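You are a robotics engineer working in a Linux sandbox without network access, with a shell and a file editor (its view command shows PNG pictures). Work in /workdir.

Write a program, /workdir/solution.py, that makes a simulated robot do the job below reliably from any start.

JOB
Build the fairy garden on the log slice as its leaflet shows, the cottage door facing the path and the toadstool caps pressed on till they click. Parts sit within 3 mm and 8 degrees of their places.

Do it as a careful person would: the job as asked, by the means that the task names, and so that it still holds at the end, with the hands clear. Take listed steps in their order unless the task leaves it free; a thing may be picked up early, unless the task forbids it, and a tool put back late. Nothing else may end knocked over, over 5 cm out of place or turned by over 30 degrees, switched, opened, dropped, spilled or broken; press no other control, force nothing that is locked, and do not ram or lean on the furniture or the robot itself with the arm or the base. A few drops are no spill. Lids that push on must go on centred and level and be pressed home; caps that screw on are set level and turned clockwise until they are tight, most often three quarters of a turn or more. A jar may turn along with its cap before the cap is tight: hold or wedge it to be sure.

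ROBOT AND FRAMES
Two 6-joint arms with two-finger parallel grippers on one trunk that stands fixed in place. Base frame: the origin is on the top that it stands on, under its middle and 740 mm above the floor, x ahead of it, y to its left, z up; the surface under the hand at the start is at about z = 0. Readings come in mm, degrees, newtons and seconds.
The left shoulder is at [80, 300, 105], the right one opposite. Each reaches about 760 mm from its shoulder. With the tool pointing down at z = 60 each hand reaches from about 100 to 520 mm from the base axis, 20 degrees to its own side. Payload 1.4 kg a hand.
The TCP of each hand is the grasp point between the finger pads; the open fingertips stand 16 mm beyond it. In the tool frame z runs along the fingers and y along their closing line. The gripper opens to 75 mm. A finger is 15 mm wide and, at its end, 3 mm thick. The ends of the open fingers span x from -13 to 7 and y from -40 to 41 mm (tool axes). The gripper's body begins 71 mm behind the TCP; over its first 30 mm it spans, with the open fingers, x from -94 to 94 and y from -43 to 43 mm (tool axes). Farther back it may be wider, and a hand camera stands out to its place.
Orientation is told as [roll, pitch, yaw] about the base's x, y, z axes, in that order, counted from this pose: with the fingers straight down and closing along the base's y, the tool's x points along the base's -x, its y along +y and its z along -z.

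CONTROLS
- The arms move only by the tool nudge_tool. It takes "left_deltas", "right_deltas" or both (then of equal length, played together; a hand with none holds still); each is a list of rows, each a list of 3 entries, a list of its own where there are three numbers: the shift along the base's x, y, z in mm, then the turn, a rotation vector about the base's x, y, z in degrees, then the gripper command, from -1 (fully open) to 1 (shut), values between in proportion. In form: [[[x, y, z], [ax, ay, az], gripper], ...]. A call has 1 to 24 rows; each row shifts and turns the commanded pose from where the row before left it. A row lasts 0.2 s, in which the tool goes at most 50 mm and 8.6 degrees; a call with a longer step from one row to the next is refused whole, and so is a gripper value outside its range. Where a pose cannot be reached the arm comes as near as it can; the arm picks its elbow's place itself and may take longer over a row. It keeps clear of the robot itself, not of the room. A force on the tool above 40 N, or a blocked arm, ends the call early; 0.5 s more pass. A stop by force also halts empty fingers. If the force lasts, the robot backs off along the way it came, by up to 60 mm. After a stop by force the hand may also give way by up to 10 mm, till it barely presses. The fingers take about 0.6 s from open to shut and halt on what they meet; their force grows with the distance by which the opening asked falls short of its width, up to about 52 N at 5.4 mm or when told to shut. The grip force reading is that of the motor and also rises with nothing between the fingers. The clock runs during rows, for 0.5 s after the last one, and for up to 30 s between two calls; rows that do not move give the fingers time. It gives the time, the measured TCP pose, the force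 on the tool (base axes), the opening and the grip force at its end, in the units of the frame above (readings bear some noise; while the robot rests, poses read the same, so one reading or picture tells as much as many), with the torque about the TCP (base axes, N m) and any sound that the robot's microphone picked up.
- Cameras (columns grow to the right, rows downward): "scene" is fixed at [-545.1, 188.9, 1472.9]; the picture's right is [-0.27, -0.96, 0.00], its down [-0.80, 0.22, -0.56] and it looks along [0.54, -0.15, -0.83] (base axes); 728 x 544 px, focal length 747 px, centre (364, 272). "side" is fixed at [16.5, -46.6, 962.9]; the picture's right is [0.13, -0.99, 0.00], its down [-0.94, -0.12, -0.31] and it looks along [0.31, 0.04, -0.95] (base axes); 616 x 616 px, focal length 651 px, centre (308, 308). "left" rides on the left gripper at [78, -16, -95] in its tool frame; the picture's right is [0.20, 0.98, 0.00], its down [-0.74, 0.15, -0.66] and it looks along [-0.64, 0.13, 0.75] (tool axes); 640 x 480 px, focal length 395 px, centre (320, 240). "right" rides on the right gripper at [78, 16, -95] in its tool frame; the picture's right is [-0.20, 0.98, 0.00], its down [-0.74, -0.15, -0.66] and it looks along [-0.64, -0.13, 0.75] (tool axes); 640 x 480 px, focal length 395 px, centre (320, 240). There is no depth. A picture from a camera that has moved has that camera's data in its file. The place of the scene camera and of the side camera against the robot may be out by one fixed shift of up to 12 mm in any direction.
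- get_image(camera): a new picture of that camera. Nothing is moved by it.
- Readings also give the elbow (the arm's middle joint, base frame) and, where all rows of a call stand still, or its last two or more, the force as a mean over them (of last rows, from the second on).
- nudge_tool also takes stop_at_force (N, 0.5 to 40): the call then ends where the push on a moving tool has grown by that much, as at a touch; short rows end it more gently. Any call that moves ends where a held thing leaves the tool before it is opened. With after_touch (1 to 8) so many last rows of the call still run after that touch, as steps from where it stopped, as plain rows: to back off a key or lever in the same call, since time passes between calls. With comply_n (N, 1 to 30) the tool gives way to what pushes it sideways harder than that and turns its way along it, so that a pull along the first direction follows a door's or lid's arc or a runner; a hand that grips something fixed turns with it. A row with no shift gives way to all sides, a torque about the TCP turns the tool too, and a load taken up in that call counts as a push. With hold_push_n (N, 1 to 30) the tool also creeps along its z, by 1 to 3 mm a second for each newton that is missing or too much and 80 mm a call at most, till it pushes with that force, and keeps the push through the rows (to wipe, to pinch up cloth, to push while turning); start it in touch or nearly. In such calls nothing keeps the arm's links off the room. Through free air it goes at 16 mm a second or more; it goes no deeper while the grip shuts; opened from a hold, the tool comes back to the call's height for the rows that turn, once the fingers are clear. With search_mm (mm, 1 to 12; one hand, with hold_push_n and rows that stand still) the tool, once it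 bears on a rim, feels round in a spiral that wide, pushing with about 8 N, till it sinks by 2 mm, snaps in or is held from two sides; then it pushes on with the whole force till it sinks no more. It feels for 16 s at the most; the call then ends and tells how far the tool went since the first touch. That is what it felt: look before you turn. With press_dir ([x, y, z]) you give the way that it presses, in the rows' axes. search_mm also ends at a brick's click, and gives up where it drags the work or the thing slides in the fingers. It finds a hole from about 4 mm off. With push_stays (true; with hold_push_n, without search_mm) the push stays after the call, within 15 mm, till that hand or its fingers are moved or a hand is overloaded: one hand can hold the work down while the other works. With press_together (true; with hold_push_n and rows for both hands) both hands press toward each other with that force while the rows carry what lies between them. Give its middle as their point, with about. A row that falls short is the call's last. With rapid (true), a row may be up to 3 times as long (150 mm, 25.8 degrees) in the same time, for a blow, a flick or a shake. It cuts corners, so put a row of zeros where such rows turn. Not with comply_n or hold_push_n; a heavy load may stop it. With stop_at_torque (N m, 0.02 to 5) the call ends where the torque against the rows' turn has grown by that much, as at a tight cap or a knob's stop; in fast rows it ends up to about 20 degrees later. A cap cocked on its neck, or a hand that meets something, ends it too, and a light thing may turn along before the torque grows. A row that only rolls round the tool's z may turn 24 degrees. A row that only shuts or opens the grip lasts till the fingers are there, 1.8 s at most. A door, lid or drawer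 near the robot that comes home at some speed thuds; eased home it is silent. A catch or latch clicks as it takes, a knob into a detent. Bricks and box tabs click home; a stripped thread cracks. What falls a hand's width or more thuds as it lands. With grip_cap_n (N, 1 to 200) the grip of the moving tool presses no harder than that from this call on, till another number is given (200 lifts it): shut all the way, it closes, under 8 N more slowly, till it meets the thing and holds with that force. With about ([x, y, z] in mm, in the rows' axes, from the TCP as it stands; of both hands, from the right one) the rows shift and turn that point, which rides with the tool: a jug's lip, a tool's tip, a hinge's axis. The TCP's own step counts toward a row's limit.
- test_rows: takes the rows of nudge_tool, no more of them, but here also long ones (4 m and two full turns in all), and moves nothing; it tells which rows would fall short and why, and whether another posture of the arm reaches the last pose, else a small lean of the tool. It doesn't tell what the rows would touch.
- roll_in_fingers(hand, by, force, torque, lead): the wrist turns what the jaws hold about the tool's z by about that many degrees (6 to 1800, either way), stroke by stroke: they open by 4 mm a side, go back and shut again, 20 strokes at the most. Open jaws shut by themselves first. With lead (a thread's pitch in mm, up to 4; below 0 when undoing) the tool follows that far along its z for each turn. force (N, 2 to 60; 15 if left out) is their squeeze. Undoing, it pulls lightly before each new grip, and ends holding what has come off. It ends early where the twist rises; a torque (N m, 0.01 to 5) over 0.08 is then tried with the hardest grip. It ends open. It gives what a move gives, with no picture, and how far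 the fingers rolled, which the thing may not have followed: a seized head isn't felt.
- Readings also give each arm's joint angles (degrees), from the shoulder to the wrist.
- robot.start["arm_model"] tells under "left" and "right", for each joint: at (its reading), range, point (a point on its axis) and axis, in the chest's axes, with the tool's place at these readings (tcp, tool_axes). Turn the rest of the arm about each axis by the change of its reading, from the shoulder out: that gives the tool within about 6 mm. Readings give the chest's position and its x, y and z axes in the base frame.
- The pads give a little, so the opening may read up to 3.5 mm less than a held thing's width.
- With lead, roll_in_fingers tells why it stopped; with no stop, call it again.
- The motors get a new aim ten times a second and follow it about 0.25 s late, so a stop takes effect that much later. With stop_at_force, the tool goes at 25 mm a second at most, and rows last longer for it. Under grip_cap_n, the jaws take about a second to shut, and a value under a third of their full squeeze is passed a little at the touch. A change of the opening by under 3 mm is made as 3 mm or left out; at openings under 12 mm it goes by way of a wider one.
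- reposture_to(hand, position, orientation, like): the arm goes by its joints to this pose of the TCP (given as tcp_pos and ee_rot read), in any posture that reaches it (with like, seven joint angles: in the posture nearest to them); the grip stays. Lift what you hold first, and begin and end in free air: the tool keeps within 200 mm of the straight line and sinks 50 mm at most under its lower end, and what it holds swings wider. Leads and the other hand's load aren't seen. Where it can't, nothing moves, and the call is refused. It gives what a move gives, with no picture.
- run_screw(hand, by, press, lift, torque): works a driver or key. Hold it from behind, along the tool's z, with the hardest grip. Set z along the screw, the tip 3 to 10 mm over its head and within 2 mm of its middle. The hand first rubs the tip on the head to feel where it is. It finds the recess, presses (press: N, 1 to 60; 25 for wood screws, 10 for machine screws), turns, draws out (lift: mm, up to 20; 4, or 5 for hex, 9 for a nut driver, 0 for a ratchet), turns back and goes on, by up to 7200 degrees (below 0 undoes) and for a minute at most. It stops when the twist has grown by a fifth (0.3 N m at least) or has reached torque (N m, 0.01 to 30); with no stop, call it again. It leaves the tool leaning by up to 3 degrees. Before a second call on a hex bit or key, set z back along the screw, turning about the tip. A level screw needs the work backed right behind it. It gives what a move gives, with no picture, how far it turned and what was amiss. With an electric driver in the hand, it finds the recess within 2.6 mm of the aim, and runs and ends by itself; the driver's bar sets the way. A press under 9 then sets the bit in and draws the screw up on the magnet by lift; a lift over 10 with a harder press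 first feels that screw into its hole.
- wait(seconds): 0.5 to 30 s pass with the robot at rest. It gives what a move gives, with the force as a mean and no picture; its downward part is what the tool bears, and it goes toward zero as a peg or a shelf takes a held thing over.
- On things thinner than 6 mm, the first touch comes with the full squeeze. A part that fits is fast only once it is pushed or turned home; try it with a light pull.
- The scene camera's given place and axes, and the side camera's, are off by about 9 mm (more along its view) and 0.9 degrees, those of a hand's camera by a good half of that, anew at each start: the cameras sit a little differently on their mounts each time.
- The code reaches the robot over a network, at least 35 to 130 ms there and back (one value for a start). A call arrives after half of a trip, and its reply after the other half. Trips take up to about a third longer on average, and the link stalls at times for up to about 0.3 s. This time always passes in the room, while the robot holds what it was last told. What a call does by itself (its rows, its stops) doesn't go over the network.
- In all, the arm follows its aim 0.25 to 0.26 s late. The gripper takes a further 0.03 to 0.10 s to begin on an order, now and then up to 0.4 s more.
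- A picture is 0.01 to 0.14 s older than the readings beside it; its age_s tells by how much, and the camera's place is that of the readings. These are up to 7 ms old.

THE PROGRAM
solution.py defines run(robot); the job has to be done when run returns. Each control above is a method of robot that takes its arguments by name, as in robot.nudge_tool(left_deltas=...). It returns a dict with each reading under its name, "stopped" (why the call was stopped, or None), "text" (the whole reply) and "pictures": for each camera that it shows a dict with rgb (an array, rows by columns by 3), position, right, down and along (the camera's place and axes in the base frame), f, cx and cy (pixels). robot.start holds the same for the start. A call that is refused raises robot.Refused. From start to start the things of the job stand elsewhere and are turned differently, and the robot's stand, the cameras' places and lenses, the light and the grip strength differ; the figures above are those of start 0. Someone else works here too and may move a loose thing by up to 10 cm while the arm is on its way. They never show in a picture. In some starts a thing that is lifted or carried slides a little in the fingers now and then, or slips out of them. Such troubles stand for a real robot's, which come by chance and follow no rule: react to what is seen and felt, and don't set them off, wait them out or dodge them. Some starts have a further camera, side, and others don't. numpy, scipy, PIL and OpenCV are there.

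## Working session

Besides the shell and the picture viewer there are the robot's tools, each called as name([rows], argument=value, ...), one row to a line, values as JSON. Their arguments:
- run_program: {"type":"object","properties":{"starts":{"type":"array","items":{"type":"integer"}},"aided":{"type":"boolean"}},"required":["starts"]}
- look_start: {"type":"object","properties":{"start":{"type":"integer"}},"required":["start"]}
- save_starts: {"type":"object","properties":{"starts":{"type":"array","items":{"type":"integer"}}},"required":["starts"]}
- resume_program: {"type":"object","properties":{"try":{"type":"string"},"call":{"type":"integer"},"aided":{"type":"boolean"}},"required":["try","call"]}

Start 0 reads:
time_s: 0.0
left_tcp_pos: [306.0, 297.4, 127.0]
left_ee_rot: [-0.2, 0.9, 0.0]
left_contact_force: [-0.9, -0.2, -0.9]
left_torque: [0.0, 0.05, -0.02]
left_grip_width: 75.0
left_gripper_force: 0.1
left_joint angles: [0.4, 4.7, 0.0, 99.5, 76.8, 89.8, 0.5]
left_elbow: [101.1, 300.0, 368.2]
right_tcp_pos: [398.0, -297.2, 119.2]
right_ee_rot: [0.2, 1.6, -0.3]
right_contact_force: [-0.7, 0.0, 0.4]
right_torque: [-0.02, -0.01, 0.01]
right_grip_width: 75.0
right_gripper_force: 0.0
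right_joint angles: [0.3, 26.3, 0.0, 73.7, 81.6, 89.8, 0.6]
right_elbow: [197.0, -299.0, 342.0]
chest position: [0.0, -0.1, 104.9]
chest axes: [[1.0, 0.0, 0.0], [0.0, 1.0, 0.0], [0.0, 0.0, 1.0]]
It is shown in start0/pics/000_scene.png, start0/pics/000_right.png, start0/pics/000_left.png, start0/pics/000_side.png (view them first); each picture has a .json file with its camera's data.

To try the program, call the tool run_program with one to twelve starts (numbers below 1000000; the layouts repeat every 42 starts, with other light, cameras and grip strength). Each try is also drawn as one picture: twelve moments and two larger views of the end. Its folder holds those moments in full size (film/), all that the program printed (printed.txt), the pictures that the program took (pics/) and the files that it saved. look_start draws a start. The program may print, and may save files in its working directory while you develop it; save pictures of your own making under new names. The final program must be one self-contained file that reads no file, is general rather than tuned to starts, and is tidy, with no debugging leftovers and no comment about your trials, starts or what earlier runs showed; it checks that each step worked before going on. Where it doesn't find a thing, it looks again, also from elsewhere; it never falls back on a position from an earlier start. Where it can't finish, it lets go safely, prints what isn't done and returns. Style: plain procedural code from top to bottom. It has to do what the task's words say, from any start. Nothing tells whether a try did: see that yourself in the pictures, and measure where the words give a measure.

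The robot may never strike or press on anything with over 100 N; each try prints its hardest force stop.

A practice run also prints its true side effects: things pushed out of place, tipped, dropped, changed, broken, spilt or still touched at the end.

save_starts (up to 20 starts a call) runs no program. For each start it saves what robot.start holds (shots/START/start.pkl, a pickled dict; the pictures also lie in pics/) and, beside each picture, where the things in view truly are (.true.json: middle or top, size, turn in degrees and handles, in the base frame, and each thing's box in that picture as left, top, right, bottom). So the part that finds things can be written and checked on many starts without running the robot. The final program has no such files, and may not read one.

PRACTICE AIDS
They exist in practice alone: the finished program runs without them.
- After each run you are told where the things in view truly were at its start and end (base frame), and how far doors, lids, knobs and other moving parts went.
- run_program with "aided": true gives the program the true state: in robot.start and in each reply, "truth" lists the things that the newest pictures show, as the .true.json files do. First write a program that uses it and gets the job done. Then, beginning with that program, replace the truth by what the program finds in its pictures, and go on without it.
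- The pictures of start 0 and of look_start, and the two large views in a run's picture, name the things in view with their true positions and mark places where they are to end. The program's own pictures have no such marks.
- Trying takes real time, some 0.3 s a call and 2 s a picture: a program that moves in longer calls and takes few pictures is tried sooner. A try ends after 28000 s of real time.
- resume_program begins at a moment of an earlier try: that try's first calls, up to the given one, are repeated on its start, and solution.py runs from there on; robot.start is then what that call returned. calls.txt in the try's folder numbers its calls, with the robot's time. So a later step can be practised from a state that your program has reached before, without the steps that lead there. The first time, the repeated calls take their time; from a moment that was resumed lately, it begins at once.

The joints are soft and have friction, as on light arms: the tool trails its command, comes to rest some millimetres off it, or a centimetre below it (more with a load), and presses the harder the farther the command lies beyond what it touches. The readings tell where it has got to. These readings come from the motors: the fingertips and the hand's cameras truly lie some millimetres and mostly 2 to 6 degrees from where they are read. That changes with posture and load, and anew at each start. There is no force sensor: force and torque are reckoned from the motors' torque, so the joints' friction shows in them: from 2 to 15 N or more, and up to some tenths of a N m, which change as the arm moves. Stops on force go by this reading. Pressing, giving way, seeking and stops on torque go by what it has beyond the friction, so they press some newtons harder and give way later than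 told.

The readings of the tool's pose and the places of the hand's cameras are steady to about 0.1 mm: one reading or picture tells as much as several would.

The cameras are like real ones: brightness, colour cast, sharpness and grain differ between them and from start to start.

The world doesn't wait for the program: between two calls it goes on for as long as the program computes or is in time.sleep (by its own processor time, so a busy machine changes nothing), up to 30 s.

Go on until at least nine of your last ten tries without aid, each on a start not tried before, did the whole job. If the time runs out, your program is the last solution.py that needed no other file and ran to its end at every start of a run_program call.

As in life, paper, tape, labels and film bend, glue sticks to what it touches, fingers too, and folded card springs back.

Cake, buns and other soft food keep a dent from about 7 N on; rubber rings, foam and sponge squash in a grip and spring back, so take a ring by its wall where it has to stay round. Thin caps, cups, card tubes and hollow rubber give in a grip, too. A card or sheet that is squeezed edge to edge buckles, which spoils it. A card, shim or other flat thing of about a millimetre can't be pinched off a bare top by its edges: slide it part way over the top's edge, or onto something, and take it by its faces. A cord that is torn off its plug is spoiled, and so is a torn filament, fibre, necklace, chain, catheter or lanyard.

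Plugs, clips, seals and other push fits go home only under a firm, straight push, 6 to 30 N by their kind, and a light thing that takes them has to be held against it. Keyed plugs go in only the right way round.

```bash
cd /workdir; ls -laR . | head -60; for f in start0/pics/*.json; do echo $f; cat $f; echo; done; nproc; free -g; python3 -V
```

```text
.:
total 16
drwxr-xr-x  4 agent agent 4096 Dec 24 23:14 .
drwxr-xr-x 22 root  root  4096 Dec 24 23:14 ..
drwxr-xr-x  2 agent agent 4096 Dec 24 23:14 pics
drwxr-xr-x  3 agent agent 4096 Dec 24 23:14 start0

./pics:
total 8
drwxr-xr-x 2 agent agent 4096 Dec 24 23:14 .
drwxr-xr-x 4 agent agent 4096 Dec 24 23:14 ..

./start0:
total 12
drwxr-xr-x 3 agent agent 4096 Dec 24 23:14 .
drwxr-xr-x 4 agent agent 4096 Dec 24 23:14 ..
drwxr-xr-x 2 agent agent 4096 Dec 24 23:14 pics

./start0/pics:
total 2180
drwxr-xr-x 2 agent agent   4096 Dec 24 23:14 .
drwxr-xr-x 3 agent agent   4096 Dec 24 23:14 ..
-rw-r--r-- 1 agent agent    194 Jan  1  1970 000_left.json
-rw-r--r-- 1 agent agent 445772 Jan  1  1970 000_left.png
-rw-r--r-- 1 agent agent    197 Jan  1  1970 000_right.json
-rw-r--r-- 1 agent agent 462566 Jan  1  1970 000_right.png
-rw-r--r-- 1 agent agent    198 Jan  1  1970 000_scene.json
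-rw-r--r-- 1 agent agent 684169 Jan  1  1970 000_scene.png
-rw-r--r-- 1 agent agent    194 Jan  1  1970 000_side.json
-rw-r--r-- 1 agent agent 606904 Jan  1  1970 000_side.png
start0/pics/000_left.json
{"position": [229.3, 282.5, 222.6], "right": [-0.2042, 0.9789, 0.0002], "down": [0.7481, 0.156, 0.6449], "along": [0.6313, 0.1318, -0.7643], "f": 395.1, "cx": 320.0, "cy": 240.0, "age_s": 0.047}
start0/pics/000_right.json
{"position": [323.2, -282.2, 217.4], "right": [0.2067, 0.9784, -0.0034], "down": [0.7555, -0.1574, 0.636], "along": [0.6217, -0.1341, -0.7717], "f": 395.1, "cx": 320.0, "cy": 240.0, "age_s": 0.047}
start0/pics/000_scene.json
{"position": [-545.1, 188.9, 1472.9], "right": [-0.2679, -0.9634, 0.0], "down": [-0.8001, 0.2225, -0.5571], "along": [0.5367, -0.1492, -0.8305], "f": 747.3, "cx": 364.0, "cy": 272.0, "age_s": 0.034}
start0/pics/000_side.json
{"position": [16.5, -46.6, 962.9], "right": [0.1316, -0.9913, 0.0], "down": [-0.9409, -0.1249, -0.3149], "along": [0.3121, 0.0414, -0.9491], "f": 651.1, "cx": 308.0, "cy": 308.0, "age_s": 0.025}
2
               total        used        free      shared  buff/cache   available
Mem:               3           0           3           0           0           3
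Swap:              0           0           0
Python 3.13.15
```

View /workdir/start0/pics/000_scene.png

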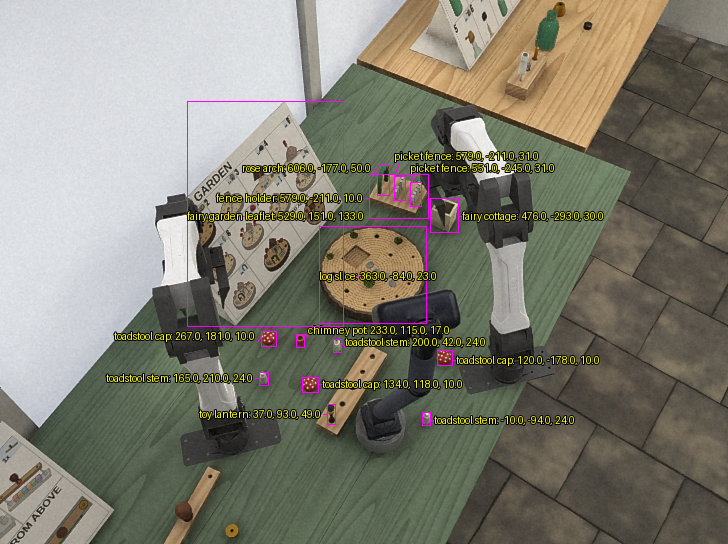

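View /workdir/start0/pics/000_side.png

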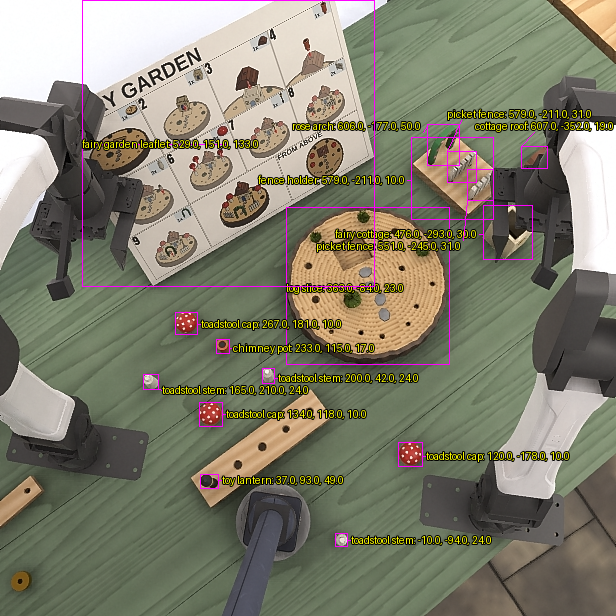

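View /workdir/start0/pics/000_left.png

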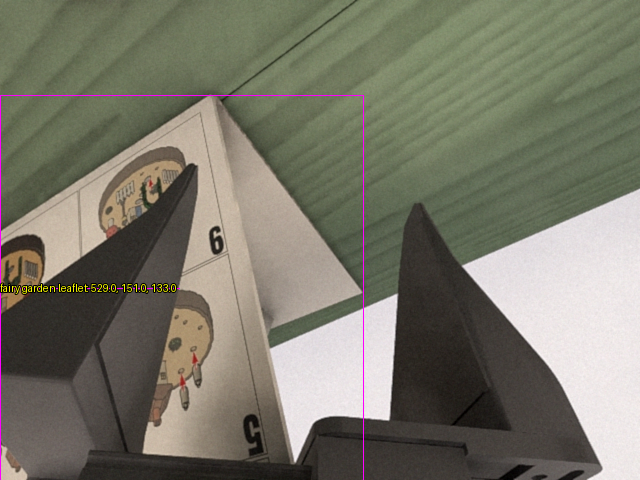

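View /workdir/start0/pics/000_right.png

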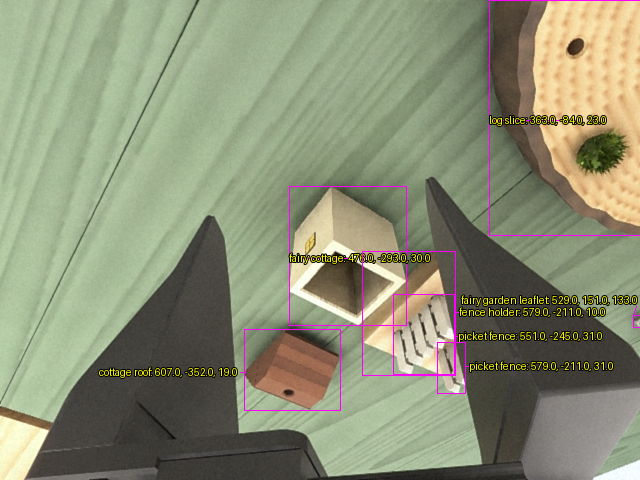

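save_starts(starts=[0,1,2,3,4,5,6,7,8,9,10,11,12,13,14,15,16,17,18,19])

```text
shots/0: start.pkl, pics/000_scene.true.json, pics/000_right.true.json, pics/000_left.true.json, pics/000_side.true.json
shots/1: start.pkl, pics/000_scene.true.json, pics/000_right.true.json, pics/000_left.true.json, pics/000_side.true.json
shots/2: start.pkl, pics/000_scene.true.json, pics/000_right.true.json, pics/000_left.true.json, pics/000_side.true.json
shots/3: start.pkl, pics/000_scene.true.json, pics/000_right.true.json, pics/000_left.true.json, pics/000_side.true.json
shots/4: start.pkl, pics/000_scene.true.json, pics/000_right.true.json, pics/000_left.true.json, pics/000_side.true.json
shots/5: start.pkl, pics/000_scene.true.json, pics/000_right.true.json, pics/000_left.true.json, pics/000_side.true.json
shots/6: start.pkl, pics/000_scene.true.json, pics/000_right.true.json, pics/000_left.true.json, pics/000_side.true.json
shots/7: start.pkl, pics/000_scene.true.json, pics/000_right.true.json, pics/000_left.true.json, pics/000_side.true.json
shots/8: start.pkl, pics/000_scene.true.json, pics/000_right.true.json, pics/000_left.true.json, pics/000_side.true.json
shots/9: start.pkl, pics/000_scene.true.json, pics/000_right.true.json, pics/000_left.true.json, pics/000_side.true.json
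shots/10: start.pkl, pics/000_scene.true.json, pics/000_right.true.json, pics/000_left.true.json, pics/000_side.true.json
shots/11: start.pkl, pics/000_scene.true.json, pics/000_right.true.json, pics/000_left.true.json, pics/000_side.true.json
shots/12: start.pkl, pics/000_scene.true.json, pics/000_right.true.json, pics/000_left.true.json, pics/000_side.true.json
shots/13: start.pkl, pics/000_scene.true.json, pics/000_right.true.json, pics/000_left.true.json, pics/000_side.true.json
shots/14: start.pkl, pics/000_scene.true.json, pics/000_right.true.json, pics/000_left.true.json, pics/000_side.true.json
shots/15: start.pkl, pics/000_scene.true.json, pics/000_right.true.json, pics/000_left.true.json, pics/000_side.true.json
shots/16: start.pkl, pics/000_scene.true.json, pics/000_right.true.json, pics/000_left.true.json, pics/000_side.true.json
shots/17: start.pkl, pics/000_scene.true.json, pics/000_right.true.json, pics/000_left.true.json, pics/000_side.true.json
shots/18: start.pkl, pics/000_scene.true.json, pics/000_right.true.json, pics/000_left.true.json, pics/000_side.true.json
shots/19: start.pkl, pics/000_scene.true.json, pics/000_right.true.json, pics/000_left.true.json, pics/000_side.true.json
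```

look_start(start=1)

```text
time_s: 0.0
left_tcp_pos: [194.2, 526.5, 124.4]
left_ee_rot: [0.7, 0.2, 0.0]
left_contact_force: [0.5, 0.4, -0.3]
left_torque: [-0.01, 0.0, 0.03]
left_grip_width: 75.0
left_gripper_force: 0.1
left_joint angles: [-51.5, 3.0, 0.0, 101.6, 74.9, 90.6, -51.5]
left_elbow: [81.0, 327.0, 368.9]
right_tcp_pos: [307.5, -297.8, 180.2]
right_ee_rot: [0.0, -28.6, 0.7]
right_contact_force: [0.7, 1.1, 1.0]
right_torque: [0.0, 0.01, 0.02]
right_grip_width: 75.0
right_gripper_force: 0.1
right_joint angles: [0.5, -20.7, 0.0, 110.6, 61.5, 89.9, -0.2]
right_elbow: [-13.1, -301.1, 352.2]
chest position: [0.1, 0.0, 104.9]
chest axes: [[1.0, 0.0, 0.0], [0.0, 1.0, 0.0], [0.0, 0.0, 1.0]]
pictures: runs/002_start1/pics/000_scene.png, runs/002_start1/pics/000_right.png, runs/002_start1/pics/000_left.png, runs/002_start1/pics/000_side.png
```

```bash
cd /workdir; ls shots/0 shots/0/pics runs runs/*; cat shots/0/pics/000_side.true.json; echo; cat shots/0/pics/000_scene.true.json; python3 -c "
import pickle
s=pickle.load(open('shots/0/start.pkl','rb'))
for k,v in s.items():
    if k=='pictures':
        for c,p in v.items(): print(c,{a:(b.shape if a=='rgb' else b) for a,b in p.items()})
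    else: print(k,v)
"; pip list 2>/dev/null
```

```text
runs:
002_start1

runs/002_start1:
pics

shots/0:
pics
start.pkl

shots/0/pics:
000_left.json
000_left.png
000_left.true.json
000_right.json
000_right.png
000_right.true.json
000_scene.json
000_scene.png
000_scene.true.json
000_side.json
000_side.png
000_side.true.json
{"time_s": 0.0, "things": [{"name": "log slice", "centre": [363.0, -84.0, 23.0], "size": [240.0, 240.0, 45.0], "yaw": -56.0, "tilt": 0, "foot_top_z": [0.0, 45.0], "box": [286, 207, 449, 364]}, {"name": "fairy cottage", "centre": [476.0, -293.0, 30.0], "size": [50.0, 44.0, 60.0], "yaw": 48.0, "tilt": 0, "foot_top_z": [0.0, 60.0], "box": [483, 205, 532, 259]}, {"name": "cottage roof", "centre": [607.0, -352.0, 19.0], "size": [66.0, 54.0, 38.0], "yaw": -43.0, "tilt": 0, "foot_top_z": [0.0, 38.0], "box": [521, 146, 547, 168]}, {"name": "chimney pot", "centre": [233.0, 115.0, 17.0], "size": [17.0, 17.0, 34.0], "yaw": 80.0, "tilt": 0, "foot_top_z": [0.0, 34.0], "box": [216, 339, 229, 353]}, {"name": "toy lantern", "centre": [37.0, 93.0, 49.0], "size": [16.0, 16.0, 80.0], "yaw": -45.0, "tilt": 0, "foot_top_z": [9.0, 89.0], "box": [200, 474, 218, 488]}, {"name": "toadstool stem", "centre": [-10.0, -94.0, 24.0], "size": [17.0, 17.0, 47.0], "yaw": 31.0, "tilt": 0, "foot_top_z": [0.0, 47.0], "box": [335, 533, 347, 546]}, {"name": "toadstool stem", "centre": [200.0, 42.0, 24.0], "size": [17.0, 17.0, 47.0], "yaw": -34.0, "tilt": 0, "foot_top_z": [0.0, 47.0], "box": [262, 368, 274, 383]}, {"name": "toadstool stem", "centre": [165.0, 210.0, 24.0], "size": [17.0, 17.0, 47.0], "yaw": -149.0, "tilt": 0, "foot_top_z": [0.0, 47.0], "box": [143, 374, 158, 389]}, {"name": "picket fence", "centre": [551.0, -245.0, 31.0], "size": [52.0, 7.0, 44.0], "yaw": -39.0, "tilt": 0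, "foot_top_z": [9.0, 53.0], "box": [467, 169, 493, 200]}, {"name": "picket fence", "centre": [579.0, -211.0, 31.0], "size": [52.0, 7.0, 44.0], "yaw": -39.0, "tilt": 0, "foot_top_z": [9.0, 53.0], "box": [447, 151, 476, 182]}, {"name": "rose arch", "centre": [606.0, -177.0, 50.0], "size": [52.0, 10.0, 81.0], "yaw": -39.0, "tilt": 0, "foot_top_z": [9.0, 90.0], "box": [427, 124, 459, 165]}, {"name": "toadstool cap", "centre": [134.0, 118.0, 10.0], "size": [32.0, 32.0, 19.0], "yaw": 97.0, "tilt": 0, "foot_top_z": [0.0, 19.0], "box": [199, 402, 222, 426]}, {"name": "toadstool cap", "centre": [120.0, -178.0, 10.0], "size": [32.0, 32.0, 19.0], "yaw": -88.0, "tilt": 0, "foot_top_z": [0.0, 19.0], "box": [398, 442, 422, 466]}, {"name": "toadstool cap", "centre": [267.0, 181.0, 10.0], "size": [32.0, 32.0, 19.0], "yaw": 80.0, "tilt": 0, "foot_top_z": [0.0, 19.0], "box": [175, 312, 197, 334]}, {"name": "fence holder", "centre": [579.0, -211.0, 10.0], "size": [90.0, 124.0, 20.0], "yaw": -39.0, "tilt": 0, "foot_top_z": [0.0, 20.0], "box": [411, 137, 493, 219]}, {"name": "fairy garden leaflet", "centre": [529.0, 151.0, 133.0], "size": [420.0, 193.0, 265.0], "yaw": -49.0, "tilt": 0, "foot_top_z": [0.0, 265.0], "box": [82, 0, 374, 286]}]}
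{"time_s": 0.0, "things": [{"name": "log slice", "centre": [363.0, -84.0, 23.0], "size": [240.0, 240.0, 45.0], "yaw": -56.0, "tilt": 0, "foot_top_z": [0.0, 45.0], "box": [319, 226, 426, 323]}, {"name": "fairy cottage", "centre": [476.0, -293.0, 30.0], "size": [50.0, 44.0, 60.0], "yaw": 48.0, "tilt": 0, "foot_top_z": [0.0, 60.0], "box": [430, 198, 458, 232]}, {"name": "cottage roof", "centre": [607.0, -352.0, 19.0], "size": [66.0, 54.0, 38.0], "yaw": -43.0, "tilt": 0, "foot_top_z": [0.0, 38.0]}, {"name": "chimney pot", "centre": [233.0, 115.0, 17.0], "size": [17.0, 17.0, 34.0], "yaw": 80.0, "tilt": 0, "foot_top_z": [0.0, 34.0], "box": [296, 334, 304, 347]}, {"name": "toy lantern", "centre": [37.0, 93.0, 49.0], "size": [16.0, 16.0, 80.0], "yaw": -45.0, "tilt": 0, "foot_top_z": [9.0, 89.0], "box": [327, 404, 335, 424]}, {"name": "toadstool stem", "centre": [-10.0, -94.0, 24.0], "size": [17.0, 17.0, 47.0], "yaw": 31.0, "tilt": 0, "foot_top_z": [0.0, 47.0], "box": [422, 412, 430, 425]}, {"name": "toadstool stem", "centre": [200.0, 42.0, 24.0], "size": [17.0, 17.0, 47.0], "yaw": -34.0, "tilt": 0, "foot_top_z": [0.0, 47.0], "box": [333, 339, 341, 352]}, {"name": "toadstool stem", "centre": [165.0, 210.0, 24.0], "size": [17.0, 17.0, 47.0], "yaw": -149.0, "tilt": 0, "foot_top_z": [0.0, 47.0], "box": [259, 372, 268, 385]}, {"name": "picket fence", "centre": [551.0, -245.0, 31.0], "size": [52.0, 7.0, 44.0], "yaw": -39.0, "tilt": 0, "foot_top_z": [9.0, 53.0], "box": [410, 182, 421, 206]}, {"name": "picket fence", "centre": [579.0, -211.0, 31.0], "size": [52.0, 7.0, 44.0], "yaw": -39.0, "tilt": 0, "foot_top_z": [9.0, 53.0], "box": [394, 176, 405, 200]}, {"name": "rose arch", "centre": [606.0, -177.0, 50.0], "size": [52.0, 10.0, 81.0], "yaw": -39.0, "tilt": 0, "foot_top_z": [9.0, 90.0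], "box": [377, 165, 389, 195]}, {"name": "toadstool cap", "centre": [134.0, 118.0, 10.0], "size": [32.0, 32.0, 19.0], "yaw": 97.0, "tilt": 0, "foot_top_z": [0.0, 19.0], "box": [302, 377, 318, 392]}, {"name": "toadstool cap", "centre": [120.0, -178.0, 10.0], "size": [32.0, 32.0, 19.0], "yaw": -88.0, "tilt": 0, "foot_top_z": [0.0, 19.0], "box": [437, 350, 452, 365]}, {"name": "toadstool cap", "centre": [267.0, 181.0, 10.0], "size": [32.0, 32.0, 19.0], "yaw": 80.0, "tilt": 0, "foot_top_z": [0.0, 19.0], "box": [261, 331, 276, 346]}, {"name": "fence holder", "centre": [579.0, -211.0, 10.0], "size": [90.0, 124.0, 20.0], "yaw": -39.0, "tilt": 0, "foot_top_z": [0.0, 20.0], "box": [369, 174, 428, 218]}, {"name": "fairy garden leaflet", "centre": [529.0, 151.0, 133.0], "size": [420.0, 193.0, 265.0], "yaw": -49.0, "tilt": 0, "foot_top_z": [0.0, 265.0], "box": [187, 101, 343, 326]}]}stopped None
text time_s: 0.0
left_tcp_pos: [306.0, 297.4, 127.0]
left_ee_rot: [-0.2, 0.9, 0.0]
left_contact_force: [-0.9, -0.2, -0.9]
left_torque: [0.0, 0.05, -0.02]
left_grip_width: 75.0
left_gripper_force: 0.1
left_joint angles: [0.4, 4.7, 0.0, 99.5, 76.8, 89.8, 0.5]
left_elbow: [101.1, 300.0, 368.2]
right_tcp_pos: [398.0, -297.2, 119.2]
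right_ee_rot: [0.2, 1.6, -0.3]
right_contact_force: [-0.7, 0.0, 0.4]
right_torque: [-0.02, -0.01, 0.01]
right_grip_width: 75.0
right_gripper_force: 0.0
right_joint angles: [0.3, 26.3, 0.0, 73.7, 81.6, 89.8, 0.6]
right_elbow: [197.0, -299.0, 342.0]
chest position: [0.0, -0.1, 104.9]
chest axes: [[1.0, 0.0, 0.0], [0.0, 1.0, 0.0], [0.0, 0.0, 1.0]]
time_s 0.0
left_tcp_pos [306.0, 297.4, 127.0]
left_ee_rot [-0.2, 0.9, 0.0]
left_contact_force [-0.9, -0.2, -0.9]
left_torque [0.0, 0.05, -0.02]
left_grip_width 75.0
left_gripper_force 0.1
left_joint angles [0.4, 4.7, 0.0, 99.5, 76.8, 89.8, 0.5]
left_elbow [101.1, 300.0, 368.2]
right_tcp_pos [398.0, -297.2, 119.2]
right_ee_rot [0.2, 1.6, -0.3]
right_contact_force [-0.7, 0.0, 0.4]
right_torque [-0.02, -0.01, 0.01]
right_grip_width 75.0
right_gripper_force 0.0
right_joint angles [0.3, 26.3, 0.0, 73.7, 81.6, 89.8, 0.6]
right_elbow [197.0, -299.0, 342.0]
chest position [0.0, -0.1, 104.9]
chest axes [[1.0, 0.0, 0.0], [0.0, 1.0, 0.0], [0.0, 0.0, 1.0]]
scene {'position': array([-545.1,  188.9, 1472.9]), 'right': array([-0.2679, -0.9634,  0.    ]), 'down': array([-0.8001,  0.2225, -0.5571]), 'along': array([ 0.5367, -0.1492, -0.8305]), 'f': 747.3, 'cx': 364.0, 'cy': 272.0, 'age_s': 0.034, 'rgb': (544, 728, 3)}
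right {'position': array([ 323.2, -282.2,  217.4]), 'right': array([ 0.2067,  0.9784, -0.0034]), 'down': array([ 0.7555, -0.1574,  0.636 ]), 'along': array([ 0.6217, -0.1341, -0.7717]), 'f': 395.1, 'cx': 320.0, 'cy': 240.0, 'age_s': 0.047, 'rgb': (480, 640, 3)}
left {'position': array([229.3, 282.5, 222.6]), 'right': array([-2.042e-01,  9.789e-01,  2.000e-04]), 'down': array([0.7481, 0.156 , 0.6449]), 'along': array([ 0.6313,  0.1318, -0.7643]), 'f': 395.1, 'cx': 320.0, 'cy': 240.0, 'age_s': 0.047, 'rgb': (480, 640, 3)}
side {'position': array([ 16.5, -46.6, 962.9]), 'right': array([ 0.1316, -0.9913,  0.    ]), 'down': array([-0.9409, -0.1249, -0.3149]), 'along': array([ 0.3121,  0.0414, -0.9491]), 'f': 651.1, 'cx': 308.0, 'cy': 308.0, 'age_s': 0.025, 'rgb': (616, 616, 3)}
arm_model {'left': {'at': [0.41, 4.67, 0.0, 99.46, 76.78, 89.84, 0.46], 'range': [[-148.0, 173.0], [-88.0, 118.0], [0.0, 0.0], [2.0, 175.0], [-88.0, 88.0], [2.0, 178.0], [-118.0, 118.0]], 'point': [[60.0, 300.0, -40.9], [80.0, 299.8, 0.0], [80.0, 299.8, 0.0], [101.5, 299.7, 263.2], [353.7, 297.9, 261.6], [392.0, 297.6, 186.9], [352.0, 297.8, 152.3]], 'axis': [[0.0, 0.0, -1.0], [0.0072, 1.0, 0.0], [0.0, 0.0, 0.0], [0.0072, 1.0, 0.0], [0.0072, 1.0, 0.0], [0.9999, -0.0072, -0.0158], [0.0158, 0.0027, 0.9999]], 'slides': [False, False, False, False, False, False, False], 'tcp': [305.9, 297.4, 22.0], 'tool_axes': [[-0.9999, -0.0008, 0.0158], [-0.0009, 1.0, -0.0026], [-0.0158, -0.0027, -0.9999]]}, 'right': {'at': [0.33, 26.31, 0.0, 73.7, 81.59, 89.83, 0.59], 'range': [[-148.0, 173.0], [-88.0, 118.0], [0.0, 0.0], [2.0, 175.0], [-88.0, 88.0], [2.0, 178.0], [-118.0, 118.0]], 'point': [[60.0, -300.0, -40.9], [80.0, -299.9, 0.0], [80.0, -299.9, 0.0], [197.0, -299.2, 236.7], [448.7, -297.7, 253.2], [486.1, -297.5,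 178.1], [445.6, -297.7, 143.9]], 'axis': [[0.0, 0.0, 1.0], [-0.0058, 1.0, 0.0], [0.0, 0.0, 0.0], [-0.0058, 1.0, 0.0], [-0.0058, 1.0, 0.0], [-0.9996, -0.0058, 0.028], [-0.028, 0.0028, -0.9996]], 'slides': [False, False, False, False, False, False, False], 'tcp': [398.0, -297.1, 14.2], 'tool_axes': [[-0.9996, 0.0045, 0.028], [0.0045, 1.0, 0.0027], [-0.028, 0.0028, -0.9996]]}}
```

View /workdir/runs/002_start1/pics/000_side.png

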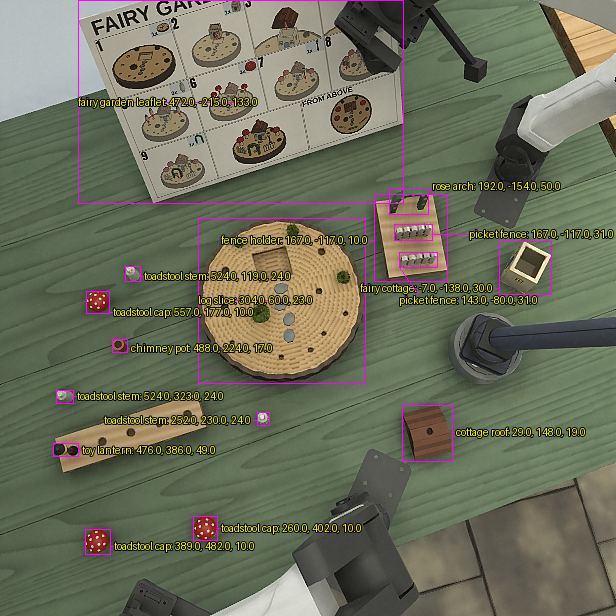

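View /workdir/runs/002_start1/pics/000_scene.png

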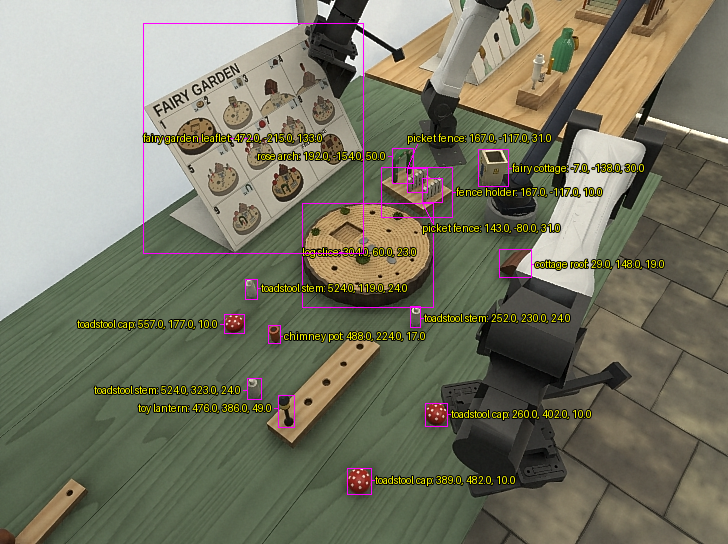

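save_starts(starts=[20,21,22,23,24,25,26,27,28,29,30,31,32,33,34,35,36,37,38,39])

```text
shots/20: start.pkl, pics/000_scene.true.json, pics/000_right.true.json, pics/000_left.true.json, pics/000_side.true.json
shots/21: start.pkl, pics/000_scene.true.json, pics/000_right.true.json, pics/000_left.true.json, pics/000_side.true.json
shots/22: start.pkl, pics/000_scene.true.json, pics/000_right.true.json, pics/000_left.true.json, pics/000_side.true.json
shots/23: start.pkl, pics/000_scene.true.json, pics/000_right.true.json, pics/000_left.true.json, pics/000_side.true.json
shots/24: start.pkl, pics/000_scene.true.json, pics/000_right.true.json, pics/000_left.true.json, pics/000_side.true.json
shots/25: start.pkl, pics/000_scene.true.json, pics/000_right.true.json, pics/000_left.true.json, pics/000_side.true.json
shots/26: start.pkl, pics/000_scene.true.json, pics/000_right.true.json, pics/000_left.true.json, pics/000_side.true.json
shots/27: start.pkl, pics/000_scene.true.json, pics/000_right.true.json, pics/000_left.true.json, pics/000_side.true.json
shots/28: start.pkl, pics/000_scene.true.json, pics/000_right.true.json, pics/000_left.true.json, pics/000_side.true.json
shots/29: start.pkl, pics/000_scene.true.json, pics/000_right.true.json, pics/000_left.true.json, pics/000_side.true.json
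shots/30: start.pkl, pics/000_scene.true.json, pics/000_right.true.json, pics/000_left.true.json, pics/000_side.true.json
shots/31: start.pkl, pics/000_scene.true.json, pics/000_right.true.json, pics/000_left.true.json, pics/000_side.true.json
shots/32: start.pkl, pics/000_scene.true.json, pics/000_right.true.json, pics/000_left.true.json, pics/000_side.true.json
shots/33: start.pkl, pics/000_scene.true.json, pics/000_right.true.json, pics/000_left.true.json, pics/000_side.true.json
shots/34: start.pkl, pics/000_scene.true.json, pics/000_right.true.json, pics/000_left.true.json, pics/000_side.true.json
shots/35: start.pkl, pics/000_scene.true.json, pics/000_right.true.json, pics/000_left.true.json, pics/000_side.true.json
shots/36: start.pkl, pics/000_scene.true.json, pics/000_right.true.json, pics/000_left.true.json, pics/000_side.true.json
shots/37: start.pkl, pics/000_scene.true.json, pics/000_right.true.json, pics/000_left.true.json, pics/000_side.true.json
shots/38: start.pkl, pics/000_scene.true.json, pics/000_right.true.json, pics/000_left.true.json, pics/000_side.true.json
shots/39: start.pkl, pics/000_scene.true.json, pics/000_right.true.json, pics/000_left.true.json, pics/000_side.true.json
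```

save_starts(starts=[40,41,42,43,44,45,46,47,48,49,50,51,52,53,54,55,56,57,58,59])

```text
shots/40: start.pkl, pics/000_scene.true.json, pics/000_right.true.json, pics/000_left.true.json, pics/000_side.true.json
shots/41: start.pkl, pics/000_scene.true.json, pics/000_right.true.json, pics/000_left.true.json, pics/000_side.true.json
shots/42: start.pkl, pics/000_scene.true.json, pics/000_right.true.json, pics/000_left.true.json, pics/000_side.true.json
shots/43: start.pkl, pics/000_scene.true.json, pics/000_right.true.json, pics/000_left.true.json, pics/000_side.true.json
shots/44: start.pkl, pics/000_scene.true.json, pics/000_right.true.json, pics/000_left.true.json, pics/000_side.true.json
shots/45: start.pkl, pics/000_scene.true.json, pics/000_right.true.json, pics/000_left.true.json, pics/000_side.true.json
shots/46: start.pkl, pics/000_scene.true.json, pics/000_right.true.json, pics/000_left.true.json, pics/000_side.true.json
shots/47: start.pkl, pics/000_scene.true.json, pics/000_right.true.json, pics/000_left.true.json, pics/000_side.true.json
shots/48: start.pkl, pics/000_scene.true.json, pics/000_right.true.json, pics/000_left.true.json, pics/000_side.true.json
shots/49: start.pkl, pics/000_scene.true.json, pics/000_right.true.json, pics/000_left.true.json, pics/000_side.true.json
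shots/50: start.pkl, pics/000_scene.true.json, pics/000_right.true.json, pics/000_left.true.json, pics/000_side.true.json
shots/51: start.pkl, pics/000_scene.true.json, pics/000_right.true.json, pics/000_left.true.json, pics/000_side.true.json
shots/52: start.pkl, pics/000_scene.true.json, pics/000_right.true.json, pics/000_left.true.json, pics/000_side.true.json
shots/53: start.pkl, pics/000_scene.true.json, pics/000_right.true.json, pics/000_left.true.json, pics/000_side.true.json
shots/54: start.pkl, pics/000_scene.true.json, pics/000_right.true.json, pics/000_left.true.json, pics/000_side.true.json
shots/55: start.pkl, pics/000_scene.true.json, pics/000_right.true.json, pics/000_left.true.json, pics/000_side.true.json
shots/56: start.pkl, pics/000_scene.true.json, pics/000_right.true.json, pics/000_left.true.json, pics/000_side.true.json
shots/57: start.pkl, pics/000_scene.true.json, pics/000_right.true.json, pics/000_left.true.json, pics/000_side.true.json
shots/58: start.pkl, pics/000_scene.true.json, pics/000_right.true.json, pics/000_left.true.json, pics/000_side.true.json
shots/59: start.pkl, pics/000_scene.true.json, pics/000_right.true.json, pics/000_left.true.json, pics/000_side.true.json
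```

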